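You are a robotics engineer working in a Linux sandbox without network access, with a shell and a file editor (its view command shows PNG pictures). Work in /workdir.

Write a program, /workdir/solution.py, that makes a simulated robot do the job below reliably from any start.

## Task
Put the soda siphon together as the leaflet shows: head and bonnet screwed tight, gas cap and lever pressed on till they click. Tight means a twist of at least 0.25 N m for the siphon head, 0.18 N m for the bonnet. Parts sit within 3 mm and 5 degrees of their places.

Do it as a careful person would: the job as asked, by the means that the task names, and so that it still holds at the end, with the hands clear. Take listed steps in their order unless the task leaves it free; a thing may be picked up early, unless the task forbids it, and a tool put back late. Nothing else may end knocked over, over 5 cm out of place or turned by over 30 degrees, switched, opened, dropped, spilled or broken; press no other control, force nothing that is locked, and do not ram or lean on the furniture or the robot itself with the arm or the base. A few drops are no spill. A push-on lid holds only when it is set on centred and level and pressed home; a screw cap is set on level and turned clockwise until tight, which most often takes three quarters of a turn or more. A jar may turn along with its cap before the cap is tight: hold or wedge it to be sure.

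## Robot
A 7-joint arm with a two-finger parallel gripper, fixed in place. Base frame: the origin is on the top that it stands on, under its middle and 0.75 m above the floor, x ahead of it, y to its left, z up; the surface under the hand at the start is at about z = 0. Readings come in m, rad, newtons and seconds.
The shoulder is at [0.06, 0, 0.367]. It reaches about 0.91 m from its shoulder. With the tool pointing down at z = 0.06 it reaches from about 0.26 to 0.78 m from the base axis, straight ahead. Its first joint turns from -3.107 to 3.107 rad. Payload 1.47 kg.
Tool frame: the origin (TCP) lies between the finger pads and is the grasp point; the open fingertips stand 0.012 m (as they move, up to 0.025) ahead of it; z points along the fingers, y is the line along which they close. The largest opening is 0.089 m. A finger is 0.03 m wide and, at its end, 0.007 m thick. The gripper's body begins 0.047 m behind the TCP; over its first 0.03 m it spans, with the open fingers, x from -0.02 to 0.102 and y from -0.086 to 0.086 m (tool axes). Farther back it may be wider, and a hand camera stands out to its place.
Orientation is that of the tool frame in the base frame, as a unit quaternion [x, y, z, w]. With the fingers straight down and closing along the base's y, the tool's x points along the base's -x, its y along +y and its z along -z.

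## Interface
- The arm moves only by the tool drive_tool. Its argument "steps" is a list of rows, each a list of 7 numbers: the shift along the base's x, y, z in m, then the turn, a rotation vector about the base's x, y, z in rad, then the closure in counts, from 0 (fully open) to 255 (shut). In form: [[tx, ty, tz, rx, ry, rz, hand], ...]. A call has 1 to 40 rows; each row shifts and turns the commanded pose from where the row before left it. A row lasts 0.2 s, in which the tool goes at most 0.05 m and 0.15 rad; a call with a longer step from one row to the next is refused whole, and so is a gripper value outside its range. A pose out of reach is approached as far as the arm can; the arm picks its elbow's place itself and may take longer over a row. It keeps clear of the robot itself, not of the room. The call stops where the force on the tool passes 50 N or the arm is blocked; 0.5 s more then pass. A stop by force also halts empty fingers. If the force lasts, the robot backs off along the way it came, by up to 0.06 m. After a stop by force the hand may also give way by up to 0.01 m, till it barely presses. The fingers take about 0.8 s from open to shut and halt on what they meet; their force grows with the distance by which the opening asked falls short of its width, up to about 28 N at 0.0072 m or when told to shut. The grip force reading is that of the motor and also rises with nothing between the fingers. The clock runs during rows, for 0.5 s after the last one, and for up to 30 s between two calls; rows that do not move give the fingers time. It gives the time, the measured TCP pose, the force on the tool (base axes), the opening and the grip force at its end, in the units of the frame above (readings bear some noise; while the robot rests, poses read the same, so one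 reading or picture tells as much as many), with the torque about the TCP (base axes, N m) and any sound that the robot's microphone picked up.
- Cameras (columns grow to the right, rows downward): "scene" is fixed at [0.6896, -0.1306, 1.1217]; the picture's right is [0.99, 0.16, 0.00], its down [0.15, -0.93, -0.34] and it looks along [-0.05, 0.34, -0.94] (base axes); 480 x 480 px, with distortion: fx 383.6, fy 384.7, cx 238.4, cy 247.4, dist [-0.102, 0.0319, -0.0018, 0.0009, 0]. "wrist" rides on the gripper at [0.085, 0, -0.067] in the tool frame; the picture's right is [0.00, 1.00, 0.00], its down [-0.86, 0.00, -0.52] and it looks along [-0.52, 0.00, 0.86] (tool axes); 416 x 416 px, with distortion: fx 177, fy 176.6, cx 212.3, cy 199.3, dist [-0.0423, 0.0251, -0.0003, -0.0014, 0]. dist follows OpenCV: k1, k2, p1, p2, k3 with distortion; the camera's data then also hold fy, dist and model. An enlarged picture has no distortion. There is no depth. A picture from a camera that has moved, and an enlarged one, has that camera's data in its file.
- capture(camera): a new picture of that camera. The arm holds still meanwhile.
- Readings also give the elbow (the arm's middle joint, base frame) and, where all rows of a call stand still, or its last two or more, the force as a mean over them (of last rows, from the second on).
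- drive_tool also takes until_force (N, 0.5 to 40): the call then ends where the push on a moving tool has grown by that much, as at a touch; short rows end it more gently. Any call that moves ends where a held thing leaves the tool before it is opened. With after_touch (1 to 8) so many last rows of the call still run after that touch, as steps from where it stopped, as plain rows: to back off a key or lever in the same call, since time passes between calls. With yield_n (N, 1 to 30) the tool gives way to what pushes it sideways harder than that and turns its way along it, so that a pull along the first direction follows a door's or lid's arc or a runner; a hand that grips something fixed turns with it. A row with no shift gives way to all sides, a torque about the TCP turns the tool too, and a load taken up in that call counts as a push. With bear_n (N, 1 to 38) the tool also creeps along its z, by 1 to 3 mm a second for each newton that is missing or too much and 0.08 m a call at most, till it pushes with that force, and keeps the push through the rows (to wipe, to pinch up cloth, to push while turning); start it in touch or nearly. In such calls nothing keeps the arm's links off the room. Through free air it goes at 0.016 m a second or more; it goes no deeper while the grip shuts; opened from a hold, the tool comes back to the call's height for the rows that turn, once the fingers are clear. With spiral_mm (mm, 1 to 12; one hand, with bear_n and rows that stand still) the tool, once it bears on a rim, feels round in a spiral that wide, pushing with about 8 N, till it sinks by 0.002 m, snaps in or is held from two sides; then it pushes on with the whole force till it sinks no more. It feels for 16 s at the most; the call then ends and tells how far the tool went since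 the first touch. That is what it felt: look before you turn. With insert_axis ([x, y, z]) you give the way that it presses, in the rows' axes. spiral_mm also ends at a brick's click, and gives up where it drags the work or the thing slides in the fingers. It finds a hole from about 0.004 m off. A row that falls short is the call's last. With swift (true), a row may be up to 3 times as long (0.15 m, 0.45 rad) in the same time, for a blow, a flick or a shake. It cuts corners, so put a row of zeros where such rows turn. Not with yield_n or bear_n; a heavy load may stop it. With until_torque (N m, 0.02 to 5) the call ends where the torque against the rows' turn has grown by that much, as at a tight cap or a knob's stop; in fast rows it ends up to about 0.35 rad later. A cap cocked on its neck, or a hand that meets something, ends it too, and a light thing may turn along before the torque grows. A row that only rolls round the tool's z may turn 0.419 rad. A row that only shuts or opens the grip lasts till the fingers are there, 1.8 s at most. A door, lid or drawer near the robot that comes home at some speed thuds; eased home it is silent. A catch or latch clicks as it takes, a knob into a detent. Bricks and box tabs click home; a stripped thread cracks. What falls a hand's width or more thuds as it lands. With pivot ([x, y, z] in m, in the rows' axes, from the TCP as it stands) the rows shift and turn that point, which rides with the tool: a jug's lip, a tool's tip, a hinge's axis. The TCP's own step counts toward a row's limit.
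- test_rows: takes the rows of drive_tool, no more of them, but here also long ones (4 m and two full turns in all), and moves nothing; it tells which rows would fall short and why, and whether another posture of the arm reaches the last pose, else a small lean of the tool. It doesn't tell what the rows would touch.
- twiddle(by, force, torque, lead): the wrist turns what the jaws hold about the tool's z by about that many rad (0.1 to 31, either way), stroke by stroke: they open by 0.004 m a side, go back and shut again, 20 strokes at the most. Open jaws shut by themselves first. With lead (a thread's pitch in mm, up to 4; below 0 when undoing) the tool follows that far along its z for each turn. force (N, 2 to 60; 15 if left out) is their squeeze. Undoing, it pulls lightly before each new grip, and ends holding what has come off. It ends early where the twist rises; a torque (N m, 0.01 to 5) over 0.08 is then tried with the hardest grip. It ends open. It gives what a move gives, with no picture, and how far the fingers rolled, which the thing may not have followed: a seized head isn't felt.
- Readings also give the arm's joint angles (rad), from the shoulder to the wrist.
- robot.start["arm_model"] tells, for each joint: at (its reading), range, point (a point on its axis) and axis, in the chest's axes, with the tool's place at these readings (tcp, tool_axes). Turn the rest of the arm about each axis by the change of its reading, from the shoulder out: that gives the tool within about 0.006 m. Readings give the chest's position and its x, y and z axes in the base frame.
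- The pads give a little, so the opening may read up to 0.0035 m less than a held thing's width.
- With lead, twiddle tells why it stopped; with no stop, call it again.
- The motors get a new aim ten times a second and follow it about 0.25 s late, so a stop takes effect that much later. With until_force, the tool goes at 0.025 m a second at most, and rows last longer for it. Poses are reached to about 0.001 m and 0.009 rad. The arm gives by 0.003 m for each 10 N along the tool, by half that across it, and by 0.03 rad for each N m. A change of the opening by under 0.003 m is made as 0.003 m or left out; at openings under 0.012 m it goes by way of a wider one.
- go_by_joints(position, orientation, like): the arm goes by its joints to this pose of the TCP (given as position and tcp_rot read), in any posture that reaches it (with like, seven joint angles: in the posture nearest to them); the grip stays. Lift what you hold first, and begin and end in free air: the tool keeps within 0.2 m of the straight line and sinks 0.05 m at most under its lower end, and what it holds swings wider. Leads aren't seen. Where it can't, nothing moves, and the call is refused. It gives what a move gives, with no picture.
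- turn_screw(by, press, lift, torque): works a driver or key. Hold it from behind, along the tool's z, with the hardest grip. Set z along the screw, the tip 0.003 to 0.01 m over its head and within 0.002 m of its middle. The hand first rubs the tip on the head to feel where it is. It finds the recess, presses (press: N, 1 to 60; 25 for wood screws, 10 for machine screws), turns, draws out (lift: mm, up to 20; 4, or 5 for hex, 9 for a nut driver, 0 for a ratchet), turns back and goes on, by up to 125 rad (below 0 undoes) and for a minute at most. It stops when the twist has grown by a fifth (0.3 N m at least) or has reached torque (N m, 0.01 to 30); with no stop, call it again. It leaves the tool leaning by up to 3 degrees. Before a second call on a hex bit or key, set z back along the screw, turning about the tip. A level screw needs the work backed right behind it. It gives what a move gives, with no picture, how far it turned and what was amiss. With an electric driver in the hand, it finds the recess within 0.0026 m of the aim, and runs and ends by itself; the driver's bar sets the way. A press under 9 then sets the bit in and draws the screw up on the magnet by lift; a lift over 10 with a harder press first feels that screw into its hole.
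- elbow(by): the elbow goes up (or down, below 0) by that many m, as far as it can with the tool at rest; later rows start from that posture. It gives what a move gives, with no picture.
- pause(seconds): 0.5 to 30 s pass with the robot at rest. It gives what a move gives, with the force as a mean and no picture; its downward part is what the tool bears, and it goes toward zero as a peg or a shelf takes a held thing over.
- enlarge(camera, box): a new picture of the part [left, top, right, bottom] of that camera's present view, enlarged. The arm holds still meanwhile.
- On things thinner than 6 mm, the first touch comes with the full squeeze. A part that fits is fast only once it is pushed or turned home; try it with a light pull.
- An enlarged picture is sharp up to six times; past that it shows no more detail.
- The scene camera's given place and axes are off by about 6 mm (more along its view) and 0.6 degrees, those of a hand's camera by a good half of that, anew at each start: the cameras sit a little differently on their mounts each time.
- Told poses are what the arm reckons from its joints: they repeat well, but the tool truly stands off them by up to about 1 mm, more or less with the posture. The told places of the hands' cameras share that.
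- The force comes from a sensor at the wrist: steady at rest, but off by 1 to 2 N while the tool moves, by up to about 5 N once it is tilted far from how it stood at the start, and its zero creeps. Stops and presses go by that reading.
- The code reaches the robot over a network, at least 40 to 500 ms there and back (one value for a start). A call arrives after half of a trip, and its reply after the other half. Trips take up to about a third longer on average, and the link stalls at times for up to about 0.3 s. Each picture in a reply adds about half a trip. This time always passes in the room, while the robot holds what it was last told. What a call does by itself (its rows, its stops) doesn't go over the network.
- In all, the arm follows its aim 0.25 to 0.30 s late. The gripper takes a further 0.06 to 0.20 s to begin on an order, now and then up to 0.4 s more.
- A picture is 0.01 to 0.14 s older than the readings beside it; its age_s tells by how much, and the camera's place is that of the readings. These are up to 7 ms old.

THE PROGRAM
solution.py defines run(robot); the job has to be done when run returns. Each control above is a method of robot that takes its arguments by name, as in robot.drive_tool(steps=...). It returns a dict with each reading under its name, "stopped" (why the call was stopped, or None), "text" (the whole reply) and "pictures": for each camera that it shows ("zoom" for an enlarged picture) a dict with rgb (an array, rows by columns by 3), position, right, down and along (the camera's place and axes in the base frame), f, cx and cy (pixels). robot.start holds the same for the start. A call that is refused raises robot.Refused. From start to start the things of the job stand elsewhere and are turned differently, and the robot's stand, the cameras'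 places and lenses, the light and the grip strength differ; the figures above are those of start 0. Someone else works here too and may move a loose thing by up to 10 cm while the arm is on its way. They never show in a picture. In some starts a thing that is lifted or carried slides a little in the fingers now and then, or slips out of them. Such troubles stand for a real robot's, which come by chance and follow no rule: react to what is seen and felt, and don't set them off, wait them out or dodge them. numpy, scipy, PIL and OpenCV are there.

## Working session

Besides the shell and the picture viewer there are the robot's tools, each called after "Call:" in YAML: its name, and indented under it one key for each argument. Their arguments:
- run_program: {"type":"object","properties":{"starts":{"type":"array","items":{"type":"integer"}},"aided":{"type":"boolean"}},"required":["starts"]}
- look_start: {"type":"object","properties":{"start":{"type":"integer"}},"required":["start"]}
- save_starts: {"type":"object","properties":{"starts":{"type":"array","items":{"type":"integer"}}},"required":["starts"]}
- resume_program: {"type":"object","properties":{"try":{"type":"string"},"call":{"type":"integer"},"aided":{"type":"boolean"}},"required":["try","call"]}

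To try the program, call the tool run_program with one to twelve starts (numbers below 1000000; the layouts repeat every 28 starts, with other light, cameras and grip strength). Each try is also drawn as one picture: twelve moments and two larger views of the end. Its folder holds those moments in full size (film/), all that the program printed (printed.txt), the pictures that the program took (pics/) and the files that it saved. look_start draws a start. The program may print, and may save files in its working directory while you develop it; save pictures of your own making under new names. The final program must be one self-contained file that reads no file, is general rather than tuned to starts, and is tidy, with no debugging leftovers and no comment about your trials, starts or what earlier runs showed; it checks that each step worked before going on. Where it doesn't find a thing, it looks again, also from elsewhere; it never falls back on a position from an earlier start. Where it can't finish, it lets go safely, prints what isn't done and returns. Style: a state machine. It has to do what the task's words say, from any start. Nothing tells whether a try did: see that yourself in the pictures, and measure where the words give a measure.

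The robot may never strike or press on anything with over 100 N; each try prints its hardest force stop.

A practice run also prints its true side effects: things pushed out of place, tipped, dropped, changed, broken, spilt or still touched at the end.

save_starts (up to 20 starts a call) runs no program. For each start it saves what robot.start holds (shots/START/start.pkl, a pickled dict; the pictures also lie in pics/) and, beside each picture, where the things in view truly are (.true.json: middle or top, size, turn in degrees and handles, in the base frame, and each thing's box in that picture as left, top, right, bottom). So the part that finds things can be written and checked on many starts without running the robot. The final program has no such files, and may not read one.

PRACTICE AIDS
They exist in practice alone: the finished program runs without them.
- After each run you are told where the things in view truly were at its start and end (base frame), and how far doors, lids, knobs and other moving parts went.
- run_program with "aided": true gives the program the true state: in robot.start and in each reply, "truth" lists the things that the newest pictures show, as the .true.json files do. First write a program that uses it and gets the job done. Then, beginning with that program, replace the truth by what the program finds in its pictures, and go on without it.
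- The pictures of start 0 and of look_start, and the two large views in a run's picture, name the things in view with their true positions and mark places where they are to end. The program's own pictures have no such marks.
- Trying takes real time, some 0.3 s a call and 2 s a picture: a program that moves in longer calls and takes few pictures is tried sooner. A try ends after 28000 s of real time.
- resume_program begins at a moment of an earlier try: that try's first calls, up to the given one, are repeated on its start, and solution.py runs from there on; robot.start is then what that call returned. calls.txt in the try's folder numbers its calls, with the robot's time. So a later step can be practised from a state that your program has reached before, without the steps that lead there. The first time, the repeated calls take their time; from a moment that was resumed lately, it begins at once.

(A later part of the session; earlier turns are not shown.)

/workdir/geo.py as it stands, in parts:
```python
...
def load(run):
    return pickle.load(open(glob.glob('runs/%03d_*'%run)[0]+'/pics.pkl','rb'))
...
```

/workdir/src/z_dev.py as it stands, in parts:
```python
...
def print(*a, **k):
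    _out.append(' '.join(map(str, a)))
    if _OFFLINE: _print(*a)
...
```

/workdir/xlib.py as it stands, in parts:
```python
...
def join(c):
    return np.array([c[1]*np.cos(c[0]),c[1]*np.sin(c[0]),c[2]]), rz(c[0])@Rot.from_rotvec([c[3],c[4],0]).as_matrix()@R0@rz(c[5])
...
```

View /workdir/runs/022_start1/film.png

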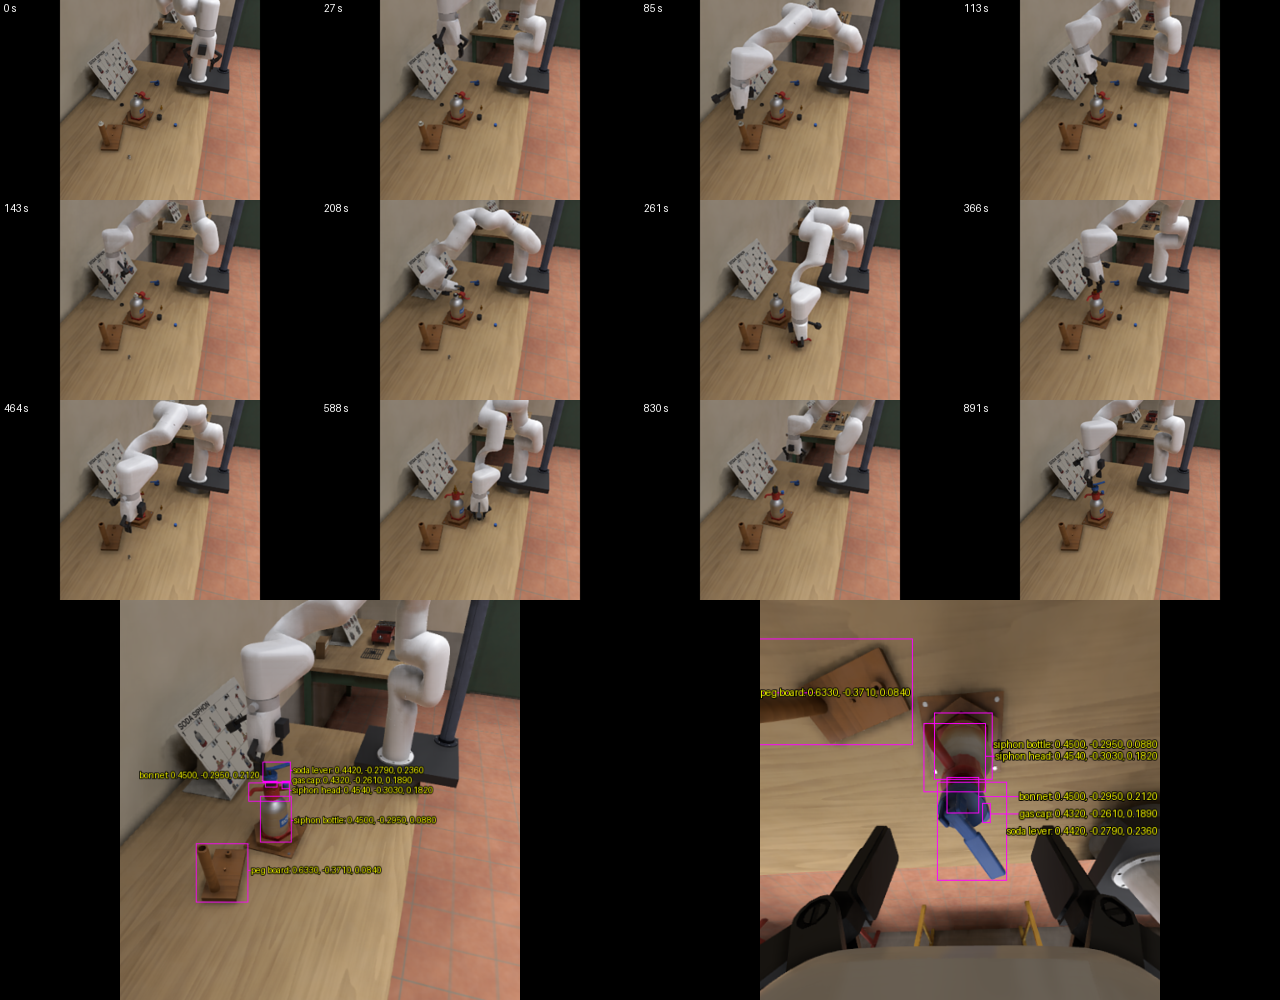

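```bash
cd /workdir && grep -n "" runs/022_start3/dev.txt | sed -n '/locate gas cap/,$p' | head -90 | cut -c1-200
```

```text
128:[384 t=777] locate gas cap
129:    located sup 0.83  err [ 0.3  0.3 -0.5] lean 0.0/0
130:[389 t=785] plan gas cap
131:    tilt 0>0 width 18.0 final True goal [412.9 288.4 181. ]
132:[389 t=785] pick gas cap
133:    pre-grasp sup 0.97 moved [-0.6 -0.4 -0.1] err [-0.3 -0.1 -0.6] lean 0.0/0
134:    grip 18.0 19.8 F [-0.1 -0.1  0. ]
135:[401 t=805] place gas cap
136:      heard thud at call 404
137:gas cap, PLACE: a move was cut short (the held thing left the tool; the commanded pose is now the measured one)
138:[404 t=810] recover gas cap
139:[407 t=814] survey gas cap
140:    gas cap [536.6 213.2] e1 | soda lever [734.6 252.8] e1
141:[423 t=829] locate gas cap
142:    located sup 0.82  err [ 0.8  0.7 -0.5] lean 0.1/180
143:[427 t=846] plan gas cap
144:    tilt 0>0 width 18.0 final True goal [412.9 288.4 181. ]
145:[427 t=846] pick gas cap
146:    pre-grasp sup 0.96 moved [-0.8 -0.6 -0. ] err [-0.   0.1 -0.5] lean 0.1/180
147:    grip 18.0 20.8 F [0. 0. 0.]
148:[437 t=865] place gas cap
149:    held sups [0.89, 0.6, 0.54, 0.56] open 18.0 moved [0.5 0.1 0.3] before: err [-0.4 -0.1  0.4] lean 0.1/180 after: err [ 0.1 -0.   0.7] lean 0.1/180
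150:    touch True part z 193.3 tool [412.4 288.5 227.2] F [0.1 0.1 0.5]
151:    touch True part z 193.4 tool [414.2 287.8 227.3] F [-0.3 -0.1  0.6]
152:    touch True part z 193.2 tool [413.3 290.4 227.1] F [0.2 0.2 0.3]
153:    touch True part z 193.2 tool [412.3 290.2 227.1] F [ 0.1 -0.1  0.4]
154:    touch True part z 193.1 tool [410.7 288.5 227. ] F [-0.2 -0.2  0.6]
155:    touch True part z 193.1 tool [411.7 287.3 227. ] F [ 0.  -0.1  0.7]
156:    touch True part z 193.3 tool [413.  287.1 227.2] F [ 0.  -0.1  0.3]
157:    touch True part z 193.5 tool [415.6 288.9 227.4] F [0.  0.1 0.3]
158:    touch True part z 193.3 tool [415.2 289.5 227.2] F [ 0.1 -0.4  0.4]
159:    touch True part z 193.2 tool [413.2 291.2 227.1] F [-0.1  0.   0.6]
160:    touch True part z 193.3 tool [410.9 290.8 227.2] F [-0.2 -0.2  0.6]
161:    touch True part z 193.4 tool [410.3 289.4 227.3] F [-0.1 -0.1  0.7]
162:    touch True part z 193.3 tool [410.6 287.3 227.2] F [0.  0.  0.7]
163:    touch True part z 193.4 tool [411.3 286.3 227.3] F [0.2 0.2 0.6]
164:    touch True part z 193.2 tool [412.7 285.9 227.1] F [-0.3 -0.1  0.9]
165:    touch True part z 193.3 tool [414.5 286.7 227.2] F [0.  0.2 0.4]
166:gas cap, PLACE: it does not go on
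167:[548 t=994] recover gas cap
168:[548 t=994] set_down gas cap
169:    held sups [0.74, 0.47, 0.36, 0.43] open 17.6 moved [-0.4 -0.  -0.1] before: err [ 0.5 -0.4 -0.1] lean 0.1/179 after: err [ 0.1 -0.4 -0.2] lean 0.1/179
170:    touch True part z 0.1 tool [538.2 213.6  34.1] F [ 0.  -0.1  0.2]
171:[558 t=1011] locate gas cap
172:    located sup 0.82  err [ 0.8 -0.2 -0.5] lean 0.1/180
173:[562 t=1018] plan gas cap
174:    tilt 0>0 width 18.0 final True goal [412.9 288.4 181. ]
175:[562 t=1018] pick gas cap
176:    pre-grasp sup 0.97 moved [-0.8 -0.4 -0. ] err [-0.  -0.6 -0.5] lean 0.1/180
177:    grip 18.0 19.0 F [0.  0.1 0.1]
178:[574 t=1040] place gas cap
179:    held sups [0.94, 0.59, 0.55, 0.56] open 18.0 moved [0.6 0.  0.6] before: err [0.1 0.1 0.1] lean 0.0/180 after: err [0.7 0.1 0.7] lean 0.0/180
180:    touch True part z 193.4 tool [412.2 288.5 227.4] F [-0.1 -0.1  0.7]
181:    touch True part z 193.3 tool [413.4 288.6 227.3] F [-0.1 -0.1  0.5]
182:    touch True part z 193.3 tool [412.3 290.1 227.3] F [-0.3 -0.1  0.6]
183:    touch True part z 193.4 tool [410.9 289.9 227.4] F [0.1 0.  0.9]
184:    touch True part z 193.4 tool [410.9 289.4 227.4] F [ 0.2 -0.1  0.4]
185:    touch True part z 193.4 tool [411.3 288.3 227.4] F [-0.1 -0.1  0.5]
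186:    touch True part z 193.6 tool [413.4 287.7 227.6] F [-0.2  0.1  0.3]
187:    touch True part z 193.4 tool [413.6 288.3 227.4] F [-0.1 -0.1  0.5]
188:    touch True part z 193.2 tool [413.8 290.3 227.2] F [0.  0.  0.5]
189:    touch True part z 193.2 tool [413.  291.4 227.2] F [0.  0.1 0.4]
190:    touch True part z 193.3 tool [411.  290.7 227.3] F [-0.1 -0.3  0.6]
191:    touch True part z 193.1 tool [409.1 290.3 227.1] F [0.  0.  0.6]
192:    touch True part z 193.2 tool [410.2 287.8 227.2] F [ 0.1 -0.1  0.3]
193:    touch True part z 193.5 tool [410.3 287.1 227.5] F [-0.2 -0.4  0.6]
194:    touch True part z 193.4 tool [412.7 286.5 227.4] F [ 0.  -0.1  0.6]
195:    touch True part z 193.3 tool [414.  286.  227.3] F [-0.2  0.2  0.6]
196:gas cap, PLACE: it does not go on
197:[684 t=1168] recover gas cap
198:[684 t=1168] set_down gas cap
199:    held sups [0.76, 0.53, 0.42, 0.42] open 17.6 moved [-0.3 -0.2 -0.4] before: err [0.3 0.3 0.3] lean 0.2/179 after: err [ 0.1  0.2 -0.1] lean 0.2/179
200:    touch True part z 0.0 tool [539.3 213.8  34.4] F [0.1 0.  0.3]
201:[699 t=1192] locate gas cap
202:    located sup 0.83  err [ 0.8 -0.2 -0.5] lean 0.1/180
203:[703 t=1199] plan gas cap
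204:    tilt 0>0 width 18.0 final True goal [412.9 288.4 181. ]
205:[703 t=1199] pick gas cap
206:    pre-grasp sup 0.96 moved [-0.7 -0.6 -0. ] err [ 0.1 -0.8 -0.5] lean 0.1/180
207:    grip 17.6 18.9 F [0.3 0.1 0. ]
208:[714 t=1219] place gas cap
209:    held sups [0.91, 0.48, 0.51, 0.61] open 17.6 moved [ 0.5 -0.1  0.1] before: err [ 0.2  0.4 -0.4] lean 0.2/180 after: err [ 0.7  0.3 -0.3] lean 0.2/180
210:    touch True part z 193.1 tool [412.6 289.4 227.1] F [0.  0.  0.6]
211:    touch True part z 192.9 tool [414.  288.4 226.9] F [ 0.  -0.3  0.7]
212:    touch True part z 193.0 tool [413.3 290.1 227. ] F [-0.2 -0.2  0.6]
213:    touch True part z 193.1 tool [411.6 290.  227.1] F [-0.4  0.1  0.6]
214:    touch True part z 193.3 tool [411.  288.9 227.3] F [0.2 0.  0.4]
215:    touch True part z 193.1 tool [411.6 288.  227.1] F [ 0.  -0.2  0.4]
216:    touch True part z 192.9 tool [413.  288.2 226.9] F [-0.1 -0.4  0.5]
217:    touch True part z 193.0 tool [415.  288.2 227. ] F [0.4 0.1 0.4]
```

```bash
cd /workdir && cat runs/022_start18/dev.txt | cut -c1-200 | head -90; grep -B8 -A25 "SET_DOWN" runs/022_start4/dev.txt | cut -c1-220
```

```text
[0 t=0] find_bottle riser tube
[12 t=22] survey riser tube
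    riser tube [320.5 241.1] e6 | neck seal [176.7 -37.7] e4 | siphon head [ 701.2 -387.7] e6 | valve spring [427.1  32.1] e1 | valve pin [259.4  76.9] e4 | bonnet [ 513.7 -197.6] e3 | gas cap [ 394.2
[28 t=34] prepare riser tube
    bore [456.  -38.7 170. ] [0.456, -0.039, 0.088] mount [ 1.5 -0.2  4.6 -8.1 -4.6 -1.2] early ['valve spring']
[36 t=61] locate valve spring
    located sup 0.66  err [-0.  -0.4  0. ] lean 0.1/0
[40 t=80] plan valve spring
    tilt 45>45 width 11.6 final False goal [ 394.2 -280.6    0. ]
[40 t=80] pick valve spring
    pre-grasp sup 0.57 moved [-0.5  1.1 -0. ] err [-0.5  0.8  0. ] lean 0.1/0
    grip 11.5 16.7 F [-0.2  0.1 -0.2]
[56 t=105] set_down valve spring
    held sups [0.68, 0.58, 0.62, 0.44] open 11.5 moved [0.  0.3 0.2] before: err [ 0.1 -0.4  0.6] lean 0.1/0 after: err [ 0.1 -0.1  0.8] lean 0.2/0
    touch True part z 0.3 tool [ 380.4 -284.6   39.8] F [0.1 0.1 0.2]
[67 t=122] locate riser tube
    located sup 0.93 moved [ 1.8 -6.6  0.4] err [ 0.3 -0.5  0.4] lean 0.0/0
[72 t=131] plan riser tube
    tilt 0>0 width 12.0 final True goal [456.  -38.7  21. ]
[72 t=131] pick riser tube
    pre-grasp sup 0.82 moved [-0.   0.2  0.2] err [ 0.3 -0.3  0.2] lean 0.0/0
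    grip 11.9 22.1 F [ 0.   0.2 -0.1]
[85 t=150] place riser tube
    held sups [0.55, 0.37, 0.4, 0.36] open 11.9 moved [-0.3 -0.3  0.7] before: err [ 0.3  0.3 -0.4] lean 0.3/0 after: err [0.  0.  0.3] lean 0.4/0
    touch True part z 59.9 tool [454.7 -38.5 239.3] F [-0.4  0.8  0.3]
    touch True part z 76.1 tool [457.  -38.  255.6] F [-0.7  2.   1.2]
    touch True part z 74.8 tool [455.3 -37.1 254.2] F [-0.6  1.6  0.3]
    touch True part z 64.7 tool [454.2 -36.5 244.2] F [-1.   1.2  0.6]
    touch True part z 63.8 tool [453.1 -38.1 243.3] F [-0.4  1.   0.3]
    touch True part z 59.8 tool [454.3 -39.  239.3] F [-1.1  1.3  0.7]
    touch True part z 45.2 tool [455.2 -39.4 224.6] F [-0.3  0.   0.1]
    touch True part z 43.6 tool [458.3 -38.2 223.1] F [0.  0.3 0. ]
    touch True part z 40.5 tool [456.9 -36.1 220. ] F [-0.4  0.6  0.4]
    touch True part z 39.0 tool [454.8 -36.2 218.4] F [ 0.1 -0.1  0.1]
    touch True part z 37.8 tool [454.1 -36.5 217.3] F [-0.6  0.6  1.1]
    touch True part z 38.2 tool [453.  -37.  217.7] F [-0.2  0.3  0.2]
    touch True part z 40.9 tool [452.9 -39.5 220.4] F [-0.4  1.1  0.7]
    touch True part z 43.3 tool [454.2 -40.6 222.8] F [-0.1  0.5  0.3]
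    touch True part z 44.7 tool [456.6 -40.6 224.2] F [-0.2  0.2  0. ]
    touch True part z 45.4 tool [457.5 -40.  224.9] F [0.1 0.  0.1]
riser tube, PLACE: it does not go on
[208 t=546] recover riser tube
[208 t=546] set_down riser tube
    held sups [0.35, 0.48, 0.43, 0.34] open 11.5 moved [0. 0. 0.] before: err [-42.9  -7.8  -7.4] lean 0.1/34 after: err [-42.9  -7.8  -7.4] lean 0.1/34
    touch True part z 33.6 tool [322.9 235.4 213.1] F [0.7 0.4 1.1]
      heard thud at call 213
[215 t=565] locate riser tube
    located sup 0.17 moved [ 1.8  1.8 -0.8] err [-109.9  -17.8   84.2] lean 0.0/92
riser tube, LOCATE: it is not where it was seen
[219 t=572] recover riser tube
[219 t=572] survey riser tube
    riser tube [320.1 233.4] e116 | neck seal [179.  -37.2] e2 | siphon head [ 697.7 -383.5] e2 | valve spring [ 392.5 -281. ] e1 | valve pin [262.9  75.4] e2 | bonnet [ 512.6 -194.7] e1 | gas cap [ 3
[235 t=586] locate riser tube
    located sup 0.31 moved [1.1 0.4 2.7] err [-112.8  -20.1   87.7] lean 0.0/92
riser tube, LOCATE: it is not where it was seen
[239 t=613] recover riser tube
[239 t=613] survey riser tube
    riser tube [319.9 233. ] e116 | neck seal [179.2 -36.9] e2 | siphon head [ 697.9 -383.5] e2 | valve spring [ 392.8 -280.4] e1 | valve pin [263.   75.5] e2 | bonnet [ 512.5 -194.6] e2 | gas cap [ 3
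[255 t=628] locate riser tube
    located sup 0.28 moved [1.1 0.6 2.5] err [-113.   -20.4   87.5] lean 0.0/92
riser tube, LOCATE: it is not where it was seen
[259 t=654] recover riser tube
[259 t=654] survey riser tube
    riser tube [319.9 232.9] e116 | neck seal [178.8 -36.8] e3 | siphon head [ 697.8 -383.5] e2 | valve spring [ 392.9 -280.4] e1 | valve pin [262.8  75.6] e2 | bonnet [ 512.7 -194.7] e1 | gas cap [ 3
[275 t=669] locate riser tube
    located sup 0.26 moved [1.1 0.3 2.3] err [-113.   -20.7   87.3] lean 0.0/92
riser tube, LOCATE: it is not where it was seen
[279 t=695] recover riser tube
[279 t=695] survey riser tube
    riser tube [320.2 233.6] e116 | neck seal [179.1 -37. ] e2 | siphon head [ 697.8 -383.7] e2 | valve spring [ 393.  -280.4] e1 | valve pin [262.9  75.6] e2 | bonnet [ 512.5 -194.6] e2 | gas cap [ 3
[295 t=710] locate riser tube
    located sup 0.32 moved [1.1 0.7 2.7] err [-112.7  -19.6   87.7] lean 0.0/92
riser tube, LOCATE: it is not where it was seen
[299 t=734] recover riser tube
Not done: riser tube, neck seal, siphon head, valve spring, valve pin, bonnet, gas cap, soda lever
calls 299 t=734 cpu 103
    located sup 0.73  err [0.5 1.7 0. ] lean 89.8/90 yaw -0.9
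[112 t=224] plan siphon head
    tilt 45>45 width 21.6 final False goal [459. -39.   0.]
[112 t=224] pick siphon head
    pre-grasp sup 0.88 moved [ 0.1 -0.3 -0.1] err [ 0.6  1.4 -0.1] lean 89.8/90 yaw -1.0
    grip 20.8 22.3 F [-0.1  0.   0. ]
[118 t=238] set_down siphon head
      heard thud at call 122
siphon head, SET_DOWN: a move was cut short (stopped in row 1: the held thing left the tool; the commanded pose is now the measured one)
[122 t=246] recover siphon head
[125 t=250] survey siphon head
    siphon head [438.8  29.4] e1 | valve spring [ 586.2 -422.6] e1 | valve pin [ 583.6 -155.1] e1 | bonnet [ 210.2 -432.4] e2 | gas cap [ 484.5 -175.5] e1 | soda lever [ 119.8 -362.9] e2
[141 t=266] locate siphon head
    located sup 0.68  err [-1.2 -0.3 -0.6] lean 89.5/90 yaw -0.6
[145 t=292] plan siphon head
    tilt 59>30 width 21.6 final False goal [449.  -87.1   0. ]
[145 t=292] pick siphon head
    pre-grasp sup 0.82 moved [ 0.5  0.1 -0.1] err [-0.7 -0.2 -0.7] lean 89.5/90 yaw -0.7
    grip 21.3 27.2 F [0.2 0.  0.2]
[151 t=305] set_down siphon head
    held sups [0.7, 0.51, 0.36, 0.33] open 21.3 moved [-0.2  0.1 -0.2] before: err [ 0.  -0.6  1.7] lean 0.3/1 yaw 0.0 after: err [-0.2 -0.5  1.4] lean 0.3/1 yaw 0.8
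    touch True part z 0.8 tool [452.2 -96.6  66.3] F [0.4 0.  0.2]
[165 t=326] locate siphon head
    located sup 0.65  err [-1.3  0.2  0.1] lean 0.2/0 yaw -0.8
[169 t=334] plan siphon head
    tilt 0>0 width 43.6 final True goal [ 349.9 -295.1  157. ]
[169 t=334] pick siphon head
    pre-grasp sup 0.79 moved [ 0.5 -0.1  0.1] err [-0.8  0.   0.2] lean 0.1/0 yaw -0.8
    grip 44.0 27.3 F [-0.1 -0.2  0.1]
[180 t=355] place siphon head
    held sups [0.88, 0.62, 0.52, 0.4] open 44.0 moved [-0.1  0.  -0.4] before: err [-0.3  1.3  0.6] lean 0.4/0 yaw 0.1 after: err [-0.4  1.3  0.2] lean 0.6/0 yaw 0.1
    touch True part z 162.3 tool [ 349.9 -294.9  198.4] F [-0.9  0.8  0.9]
[189 t=375] screw siphon head
    roll 5.70 q7 2.836 part z 159.4 F [ 0.5 -0.4  5.5] T [0.03, 0.05, 0.04] 
```

```bash
cd /workdir && cat > lg.py <<'E'
import pickle,sys,numpy as np
from scipy.spatial.transform import Rotation as R
np.set_printoptions(precision=1,suppress=True,linewidth=200)
st,L=pickle.load(open(f'runs/{sys.argv[1]}/log.pkl','rb'))
for i in range(int(sys.argv[2])-1,min(int(sys.argv[3]),len(L))):
    n,a,r=L[i]
    if isinstance(r,tuple): print(i+1,n,r); continue
    s=''
    if n=='drive_tool':
        S=np.array(a['steps']); s=f"{len(S)}x {S[:,:3].sum(0)*1000} r{np.degrees(S[:,3:6].sum(0))} h{S[-1,6]:.0f} "+' '.join(f'{k}={v}' for k,v in a.items() if k not in('steps','pivot'))
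    if 'position' in r:
        m=R.from_quat(r['tcp_rot']).as_matrix()
        print(i+1,f"t{r['time']:.1f}",n[:5],s,'->',np.array(r['position'])*1000,'z',m[:,2]*100,'F',np.array(r['contact_force']),'op',round(r['opening']*1000,1),'g',r['grip_force'],(str(r.get('stopped'))[:50] if r.get('stopped') else ''),r.get('heard') or '', ('q '+str(np.round(r['joint angles'],2).tolist()) if len(sys.argv)>4 else ''))
    else: print(i+1,n)
E
python3 lg.py 022_start18 84 110 q
```

```text
84 t148.7 drive 2x [0. 0. 0.] r[0. 0. 0.] h189  -> [322.3 234.8 198.3] z [   0.6   -0.3 -100. ] F [ 0.1 -0.1 -0.2] op 23.4 g 0.0   q [0.7, -0.17, 0.03, 2.64, 0.0, 0.67, 0.56]
85 t150.0 drive 1x [0. 0. 0.] r[0. 0. 0.] h244  -> [322.3 234.8 198.2] z [   0.6   -0.3 -100. ] F [ 0.1  0.1 -0.3] op 11.9 g 22.1   q [0.7, -0.17, 0.03, 2.64, 0.0, 0.67, 0.56]
86 t152.6 drive 9x [  0.   0. 177.] r[0. 0. 0.] h244  -> [322.6 234.5 374.8] z [   0.4   -0.4 -100. ] F [-0.1 -0.2 -0.5] op 11.9 g 21.9   q [0.72, -0.43, 0.01, 2.32, 0.0, 1.25, 0.56]
87 t156.7 go_by  -> [455.6 -39.5 377.8] z [   0.1    0.2 -100. ] F [-0.1  0.3 -0.4] op 11.9 g 22.0   q [-0.07, -0.27, -0.03, 2.17, -0.0, 1.24, -2.18]
88 enlarge
89 t158.8 drive 5x [ -0.2   0.6 -23.3] r[ 0.4 -0.1  0.2] h244 until_force=5 -> [455.5 -38.5 354.5] z [   0.3    1.2 -100. ] F [ 0.  -0.1 -0.2] op 11.9 g 21.7   q [-0.06, -0.26, -0.04, 2.23, 0.0, 1.17, -2.2]
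90 t159.8 drive 1x [-0.  -0.3 -0. ] r[0. 0. 0.] h244  -> [455.4 -38.6 354.6] z [   0.3    1.2 -100. ] F [ 0.  -0.1 -0.1] op 11.9 g 22.3   q [-0.06, -0.26, -0.04, 2.23, 0.0, 1.17, -2.2]
91 t160.7 drive 1x [ 0.  -0.3 -0.1] r[0. 0. 0.] h244  -> [455.4 -38.6 354.6] z [   0.3    1.2 -100. ] F [-0.2  0.1 -0.1] op 11.9 g 21.8   q [-0.06, -0.26, -0.04, 2.23, 0.0, 1.17, -2.2]
92 t161.7 drive 1x [ 0.  -0.3 -0.1] r[0. 0. 0.] h244  -> [455.2 -39.9 354.6] z [   0.3    1.2 -100. ] F [-0.2  0.1 -0.3] op 11.9 g 22.0   q [-0.06, -0.26, -0.04, 2.23, 0.0, 1.17, -2.2]
93 t162.6 drive 1x [ 0.2  0.6 -0.1] r[0. 0. 0.] h244  -> [455.3 -38.6 354.7] z [   0.3    1.2 -100. ] F [-0.1  0.  -0.4] op 11.9 g 22.2   q [-0.06, -0.26, -0.04, 2.23, 0.0, 1.17, -2.2]
94 t163.5 drive 1x [ 0.1 -0.3 -0.2] r[0. 0. 0.] h244  -> [455.3 -38.8 354.7] z [   0.3    1.2 -100. ] F [ 0.1  0.  -0.4] op 11.9 g 22.1   q [-0.06, -0.26, -0.04, 2.23, 0.0, 1.17, -2.2]
95 t164.7 drive 2x [0. 0. 0.] r[0. 0. 0.] h244  -> [455.3 -38.8 354.7] z [   0.3    1.2 -100. ] F [ 0.   0.1 -0.6] op 11.9 g 21.4   q [-0.06, -0.26, -0.04, 2.23, 0.0, 1.17, -2.2]
96 t173.4 drive 40x [  0.    0.  -79.6] r[0. 0. 0.] h244 until_force=3 -> [455.6 -39.3 274.5] z [   0.3    1.7 -100. ] F [0.1 1.3 0.3] op 11.5 g 22.3   q [-0.06, -0.18, -0.05, 2.39, 0.01, 0.93, -2.21]
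97 t178.0 drive 40x [  0.    0.  -79.6] r[0. 0. 0.] h244 until_force=3 -> [454.7 -38.5 239.3] z [  -0.5    2.4 -100. ] F [-0.4  0.9 -0.3] op 11.5 g 22.4 stopped in row 19: the force on the tool changed b  q [-0.05, -0.11, -0.05, 2.44, 0.02, 0.82, -2.22]
98 t183.6 drive 24x [  2.   -0.4 115.2] r[-0.9 -0.4 -0.3] h244 until_force=5 -> [458.5 -39.2 355. ] z [   1.    -0.6 -100. ] F [-0.2  0.1 -0.2] op 11.5 g 22.4   q [-0.05, -0.26, -0.04, 2.23, -0.02, 1.16, -2.17]
99 t184.5 drive 1x [-1.4  0.5 -0.4] r[0. 0. 0.] h244  -> [456.9 -39.2 354.7] z [   1.    -0.6 -100. ] F [-0.2  0.2 -0.1] op 11.5 g 22.2   q [-0.05, -0.26, -0.04, 2.24, -0.02, 1.16, -2.17]
100 t185.5 drive 1x [-0.2  0.5 -0.2] r[0. 0. 0.] h244  -> [456.4 -37.8 354.5] z [   1.    -0.6 -100. ] F [-0.3  0.2 -0.4] op 11.5 g 21.9   q [-0.05, -0.26, -0.04, 2.24, -0.02, 1.16, -2.17]
101 t186.4 drive 1x [ 0.1 -0.5 -0. ] r[0. 0. 0.] h244  -> [456.5 -38.  354.5] z [   1.    -0.6 -100. ] F [-0.1  0.  -0.3] op 11.5 g 21.8   q [-0.05, -0.26, -0.04, 2.24, -0.02, 1.16, -2.17]
102 t187.4 drive 1x [ 0.  -0.4 -0. ] r[0. 0. 0.] h244  -> [455.9 -39.2 354.7] z [   1.    -0.6 -100. ] F [-0.3  0.3 -0.5] op 11.5 g 22.8   q [-0.05, -0.26, -0.04, 2.24, -0.02, 1.16, -2.17]
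103 t188.3 drive 1x [ 0.5  0.5 -0.2] r[0. 0. 0.] h244  -> [457.2 -38.4 354.6] z [   1.    -0.6 -100. ] F [-0.3  0.4 -0.4] op 11.5 g 21.8   q [-0.05, -0.26, -0.04, 2.24, -0.02, 1.16, -2.17]
104 t189.5 drive 2x [0. 0. 0.] r[0. 0. 0.] h244  -> [457.2 -38.2 354.5] z [   1.    -0.6 -100. ] F [-0.4  0.3 -0.3] op 11.5 g 21.8   q [-0.05, -0.26, -0.04, 2.24, -0.02, 1.16, -2.17]
105 t198.2 drive 40x [  0.    0.  -79.5] r[0. 0. 0.] h244 until_force=3 -> [457.2 -38.5 274.4] z [   1.    -0.6 -100. ] F [-0.1  0.1 -0.2] op 11.5 g 22.2   q [-0.04, -0.18, -0.05, 2.39, -0.02, 0.91, -2.17]
106 t201.3 drive 40x [  0.    0.  -79.5] r[0. 0. 0.] h244 until_force=3 -> [457.  -38.  255.6] z [   0.4    0.7 -100. ] F [-1.1  2.3  0.9] op 11.5 g 22.1 stopped in row 12: the force on the tool changed b  q [-0.04, -0.14, -0.06, 2.42, 0.0, 0.86, -2.19]
107 t206.0 drive 20x [-0.9  0.3 98.9] r[0.1 0.1 0.2] h244 until_force=5 -> [457.  -38.6 354. ] z [   1.3   -0.5 -100. ] F [-0.3 -0.1 -0.3] op 11.5 g 21.9   q [-0.04, -0.26, -0.05, 2.24, -0.02, 1.15, -2.17]
108 t207.0 drive 1x [-0.8  0.8  0.3] r[0. 0. 0.] h244  -> [456.  -37.2 353.1] z [   1.3   -0.5 -100. ] F [-0.1  0.  -0.3] op 11.5 g 22.3   q [-0.04, -0.27, -0.05, 2.24, -0.02, 1.15, -2.17]
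109 t207.9 drive 1x [-0.1 -0.1  0.9] r[0. 0. 0.] h244  -> [456.1 -37.5 354.5] z [   1.3   -0.5 -100. ] F [ 0.   0.  -0.4] op 11.5 g 22.3   q [-0.04, -0.27, -0.05, 2.24, -0.02, 1.15, -2.17]
110 t209.1 drive 2x [0. 0. 0.] r[0. 0. 0.] h244  -> [456.1 -37.5 354.4] z [   1.3   -0.5 -100. ] F [-0.1 -0.2 -0.4] op 11.5 g 22.0   q [-0.04, -0.27, -0.05, 2.24, -0.02, 1.15, -2.17]
```

View /workdir/runs/022_start18/film.png

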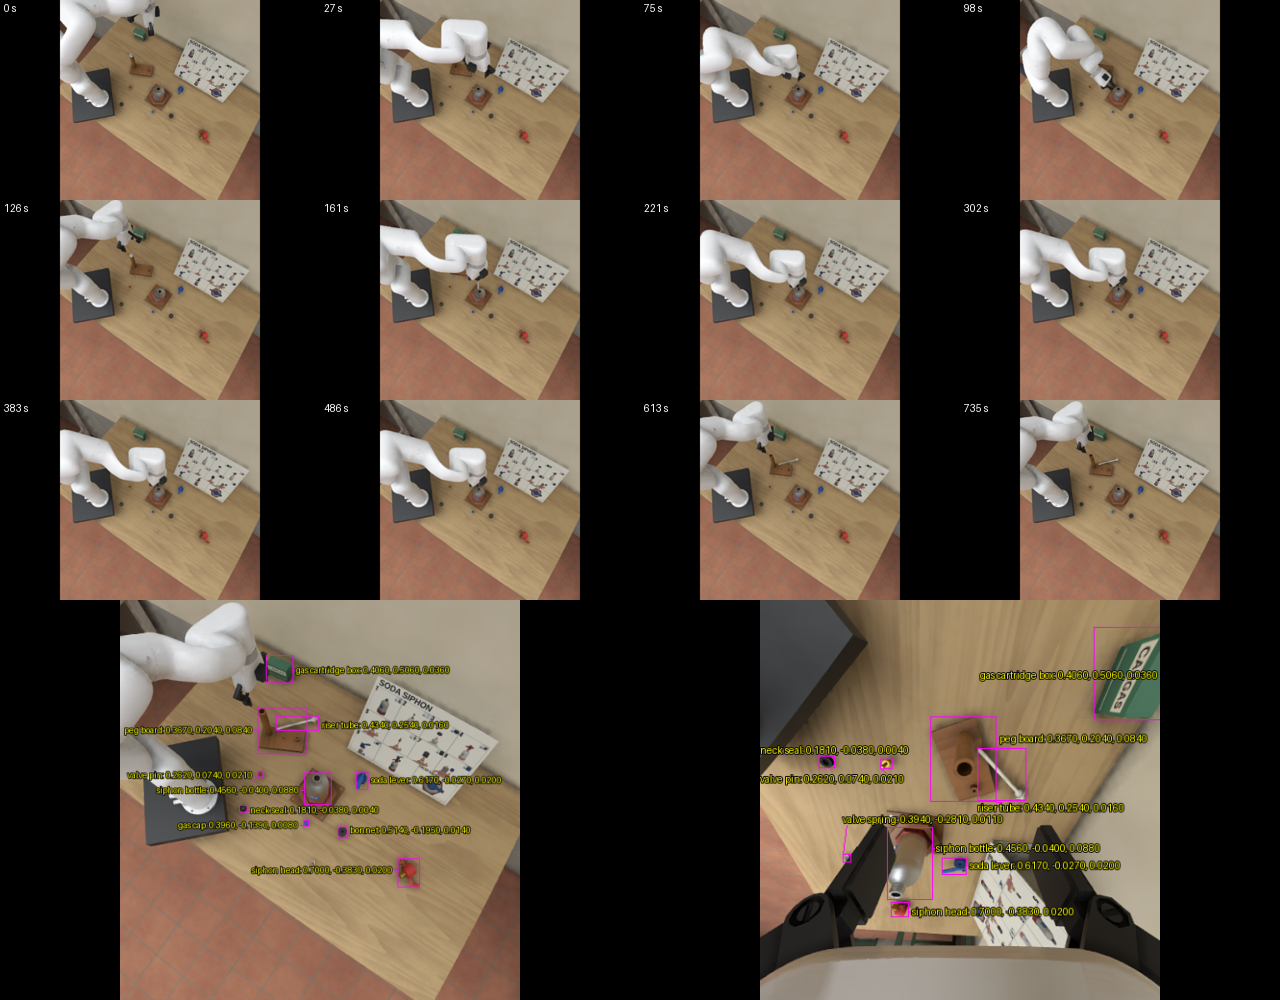

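```bash
cd /workdir && python3 - <<'E'
import pickle,numpy as np
from scipy.spatial.transform import Rotation as R
np.set_printoptions(precision=2,suppress=True,linewidth=200)
st,L=pickle.load(open('runs/022_start18/log.pkl','rb'))
for i in range(84,175):
    n,a,r=L[i]
    if n=='drive_tool' and (len(a['steps'])>5 or len(a['steps'])==2):
        m=R.from_quat(r['tcp_rot']).as_matrix()
        print(i+1,np.array(r['position'])*1000,'z',m[:,2]*100,'y',m[:,1],'F',r['contact_force'],'T',r['ft_torque'],r['opening'])
print([t for t in L[87][2]['truth'] if t['name'] in('riser tube','siphon bottle')])
E
ls runs/022_start18/pics | head -80 | tr '\n' ' '; ls runs/022_start18/film
```

```text
86 [322.6 234.5 374.8] z [   0.43   -0.37 -100.  ] y [ 0.17 -0.99  0.  ] F [-0.1, -0.2, -0.5] T [0.03, -0.01, 0.0] 0.0119
95 [455.3 -38.8 354.7] z [  0.25   1.24 -99.99] y [0.86 0.5  0.01] F [0.0, 0.1, -0.6] T [-0.02, 0.0, 0.0] 0.0119
96 [455.6 -39.3 274.5] z [  0.28   1.69 -99.99] y [0.86 0.5  0.01] F [0.1, 1.3, 0.3] T [0.04, 0.01, -0.01] 0.0115
97 [454.7 -38.5 239.3] z [ -0.49   2.36 -99.97] y [0.86 0.5  0.01] F [-0.4, 0.9, -0.3] T [0.05, 0.02, -0.01] 0.0115
98 [458.5 -39.2 355. ] z [  1.04  -0.6  -99.99] y [0.87 0.5  0.01] F [-0.2, 0.1, -0.2] T [-0.02, -0.04, 0.0] 0.0115
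104 [457.2 -38.2 354.5] z [  1.04  -0.6  -99.99] y [0.87 0.5  0.01] F [-0.4, 0.3, -0.3] T [-0.04, -0.05, 0.0] 0.0115
105 [457.2 -38.5 274.4] z [  1.04  -0.6  -99.99] y [0.87 0.5  0.01] F [-0.1, 0.1, -0.2] T [-0.01, -0.02, 0.0] 0.0115
106 [457.  -38.  255.6] z [   0.4     0.69 -100.  ] y [0.87 0.5  0.01] F [-1.1, 2.3, 0.9] T [0.32, 0.13, -0.01] 0.0115
107 [457.  -38.6 354. ] z [  1.31  -0.53 -99.99] y [0.87 0.5  0.01] F [-0.3, -0.1, -0.3] T [0.01, -0.04, 0.0] 0.0115
110 [456.1 -37.5 354.4] z [  1.31  -0.53 -99.99] y [0.87 0.5  0.01] F [-0.1, -0.2, -0.4] T [0.02, -0.02, -0.01] 0.0115
111 [456.2 -37.5 274.6] z [  1.07  -0.15 -99.99] y [0.87 0.5  0.01] F [-0.2, 0.7, -0.1] T [0.05, 0.03, 0.0] 0.0115
112 [455.3 -37.1 254.2] z [   0.89   -0.05 -100.  ] y [0.87 0.5  0.01] F [-0.7, 1.4, -0.1] T [0.17, 0.09, 0.0] 0.0115
113 [455.6 -37.8 355.8] z [   0.75    0.49 -100.  ] y [0.87 0.5  0.01] F [0.0, 0.5, -0.3] T [-0.08, 0.01, 0.0] 0.0115
116 [454.9 -37.4 353.9] z [   0.57    0.59 -100.  ] y [0.87 0.5  0.01] F [0.1, 0.1, -0.3] T [-0.02, 0.01, 0.0] 0.0115
117 [454.9 -37.4 274.3] z [   0.47    0.42 -100.  ] y [0.87 0.5  0.01] F [-0.1, 0.1, -0.2] T [-0.03, -0.01, 0.0] 0.0115
118 [454.2 -36.5 244.2] z [  0.33   0.97 -99.99] y [0.87 0.5  0.01] F [-0.9, 1.3, 0.3] T [0.14, 0.07, 0.01] 0.0115
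119 [454.7 -40.3 354.3] z [   0.75    0.49 -100.  ] y [0.87 0.5  0.01] F [-0.2, 0.1, -0.4] T [-0.03, -0.04, 0.0] 0.0115
122 [454.  -39.  354.3] z [   0.75    0.49 -100.  ] y [0.87 0.5  0.01] F [-0.1, 0.3, -0.2] T [-0.05, -0.01, 0.0] 0.0115
123 [453.9 -39.  274.5] z [   0.47    0.42 -100.  ] y [0.87 0.5  0.01] F [-0.3, -0.2, -0.3] T [0.02, -0.04, 0.0] 0.0115
124 [453.1 -38.1 243.3] z [   0.5     0.87 -100.  ] y [0.87 0.5  0.01] F [-0.5, 1.3, 0.1] T [0.07, 0.1, 0.01] 0.0115
125 [455.8 -41.1 353.7] z [   0.13    0.62 -100.  ] y [0.87 0.5  0.  ] F [-0.2, 0.3, -0.6] T [-0.05, -0.03, -0.01] 0.0115
128 [454.9 -39.8 354.2] z [   0.13    0.62 -100.  ] y [0.87 0.5  0.  ] F [-0.4, 0.1, -0.8] T [-0.02, -0.06, 0.0] 0.0115
129 [454.9 -40.2 273.7] z [   0.13    0.62 -100.  ] y [0.87 0.5  0.  ] F [-0.3, 0.3, -0.1] T [-0.05, -0.05, 0.0] 0.0115
130 [454.3 -39.  239.3] z [ -0.47   1.19 -99.99] y [0.87 0.5  0.  ] F [-1.5, 1.4, -0.1] T [0.15, 0.11, 0.02] 0.0115
131 [457.4 -39.9 355.3] z [   0.27    0.07 -100.  ] y [0.87 0.5  0.  ] F [-0.3, 0.1, -0.3] T [-0.04, -0.04, 0.0] 0.0115
134 [455.7 -39.7 354.9] z [  1.17   0.02 -99.99] y [0.87 0.5  0.01] F [-0.3, 0.2, -0.3] T [-0.04, -0.05, -0.01] 0.0115
135 [455.6 -39.8 274.5] z [  1.17   0.02 -99.99] y [0.87 0.5  0.01] F [-0.4, 0.1, -0.2] T [-0.03, -0.06, 0.0] 0.0115
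136 [455.2 -39.4 224.6] z [  1.17   0.02 -99.99] y [0.87 0.5  0.01] F [-0.6, 0.2, -0.2] T [-0.05, -0.09, 0.0] 0.0115
137 [458.1 -40.  354.6] z [ -0.02   1.17 -99.99] y [0.87 0.5  0.01] F [-0.6, 0.2, -0.2] T [-0.05, -0.09, -0.01] 0.0115
142 [458.3 -39.  354.3] z [ -0.02   1.17 -99.99] y [0.87 0.5  0.01] F [-0.5, 0.2, -0.1] T [-0.04, -0.08, -0.01] 0.0115
143 [458.  -39.2 274.3] z [ -0.02   1.17 -99.99] y [0.87 0.5  0.01] F [-0.4, 0.4, -0.2] T [-0.08, -0.07, 0.0] 0.0115
144 [458.3 -38.2 223.1] z [ -0.02   1.17 -99.99] y [0.87 0.5  0.01] F [-0.5, 0.5, -0.1] T [-0.06, -0.01, 0.0] 0.0115
145 [458.5 -38.8 355.6] z [  -0.07    0.27 -100.  ] y [0.87 0.5  0.  ] F [-0.4, 0.1, 0.0] T [-0.05, -0.06, 0.0] 0.0115
151 [457.8 -36.5 354.4] z [   0.1     0.17 -100.  ] y [0.87 0.5  0.  ] F [-0.1, -0.1, -0.5] T [-0.01, -0.01, 0.0] 0.0115
152 [457.1 -37.  274.9] z [   0.1     0.17 -100.  ] y [0.87 0.5  0.  ] F [-0.5, 0.3, -0.4] T [-0.07, -0.07, 0.0] 0.0115
153 [456.9 -36.1 220. ] z [  -0.07    0.27 -100.  ] y [0.87 0.5  0.  ] F [-0.5, 0.5, -0.1] T [-0.08, -0.07, 0.0] 0.0115
154 [456.8 -37.4 355.1] z [  0.43   1.14 -99.99] y [0.87 0.5  0.01] F [-0.3, -0.1, -0.3] T [-0.01, -0.06, 0.0] 0.0115
160 [455.2 -36.8 354. ] z [  1.22   0.91 -99.99] y [0.87 0.5  0.02] F [-0.5, 0.2, -0.5] T [-0.04, -0.09, -0.01] 0.0115
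161 [455.3 -36.3 274.1] z [  1.12   0.74 -99.99] y [0.87 0.5  0.01] F [-0.2, 0.4, -0.4] T [-0.08, -0.04, 0.0] 0.0115
162 [454.8 -36.2 218.4] z [  1.12   0.74 -99.99] y [0.87 0.5  0.01] F [-0.4, 0.1, -0.4] T [0.01, -0.01, 0.0] 0.0115
163 [455.  -36.7 355.5] z [ -0.29   1.09 -99.99] y [0.87 0.5  0.  ] F [-0.3, 0.4, -0.6] T [-0.08, -0.05, -0.01] 0.0115
166 [454.  -36.6 354.3] z [ -0.29   1.09 -99.99] y [0.87 0.5  0.  ] F [-0.6, 0.4, -0.8] T [-0.09, -0.08, 0.0] 0.0115
167 [454.4 -37.1 274.1] z [ -0.29   1.09 -99.99] y [0.87 0.5  0.  ] F [-0.5, 0.0, -0.4] T [-0.02, -0.08, 0.0] 0.0115
168 [454.1 -36.5 217.3] z [ -0.37   1.37 -99.99] y [0.87 0.5  0.  ] F [-1.2, 1.0, 0.3] T [0.02, -0.03, 0.0] 0.0115
169 [454.1 -39.6 354.3] z [  -0.07    0.27 -100.  ] y [0.87 0.5  0.  ] F [-0.5, 0.3, -0.3] T [-0.07, -0.07, -0.01] 0.0115
175 [453.4 -38.6 354.7] z [  -0.07    0.27 -100.  ] y [0.87 0.5  0.  ] F [-0.5, 0.0, -0.3] T [-0.02, -0.08, 0.0] 0.0115
[{'name': 'riser tube', 'centre': [0.456, -0.04, 0.281], 'size': [0.026, 0.026, 0.166], 'yaw': 90.0, 'tilt': 0, 'foot_top_z': [0.197, 0.364]}, {'name': 'siphon bottle', 'centre': [0.459, -0.049, 0.094], 'size': [0.084, 0.097, 0.166], 'yaw': -45.0, 'tilt': 8, 'foot_top_z': [0.003, 0.185]}]
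000_scene.json 000_scene.png 000_wrist.json 000_wrist.png 002_zoom.json 002_zoom.png 005_zoom.json 005_zoom.png 007_zoom.json 007_zoom.png 010_zoom.json 010_zoom.png 012_zoom.json 012_zoom.png 015_zoom.json 015_zoom.png 017_zoom.json 017_zoom.png 018_zoom.json 018_zoom.png 019_zoom.json 019_zoom.png 022_zoom.json 022_zoom.png 023_zoom.json 023_zoom.png 024_zoom.json 024_zoom.png 026_zoom.json 026_zoom.png 027_zoom.json 027_zoom.png 028_zoom.json 028_zoom.png 031_zoom.json 031_zoom.png 032_zoom.json 032_zoom.png 033_zoom.json 033_zoom.png 036_zoom.json 036_zoom.png 038_zoom.json 038_zoom.png 041_zoom.json 041_zoom.png 043_zoom.json 043_zoom.png 046_zoom.json 046_zoom.png 048_zoom.json 048_zoom.png 053_zoom.json 053_zoom.png 075_zoom.json 075_zoom.png 086_zoom.json 086_zoom.png 088_zoom.json 088_zoom.png 091_zoom.json 091_zoom.png 107_zoom.json 107_zoom.png 250_zoom.json 250_zoom.png 256_zoom.json 256_zoom.png 258_zoom.json 258_zoom.png 260_zoom.json 260_zoom.png 261_zoom.json 261_zoom.png 262_zoom.json 262_zoom.png 265_zoom.json 265_zoom.png 266_zoom.json 266_zoom.png 00_0s.png
01_27s.png
02_75s.png
03_98s.png
04_126s.png
05_161s.png
06_221s.png
07_302s.png
08_383s.png
09_486s.png
10_613s.png
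11_735s.png
```

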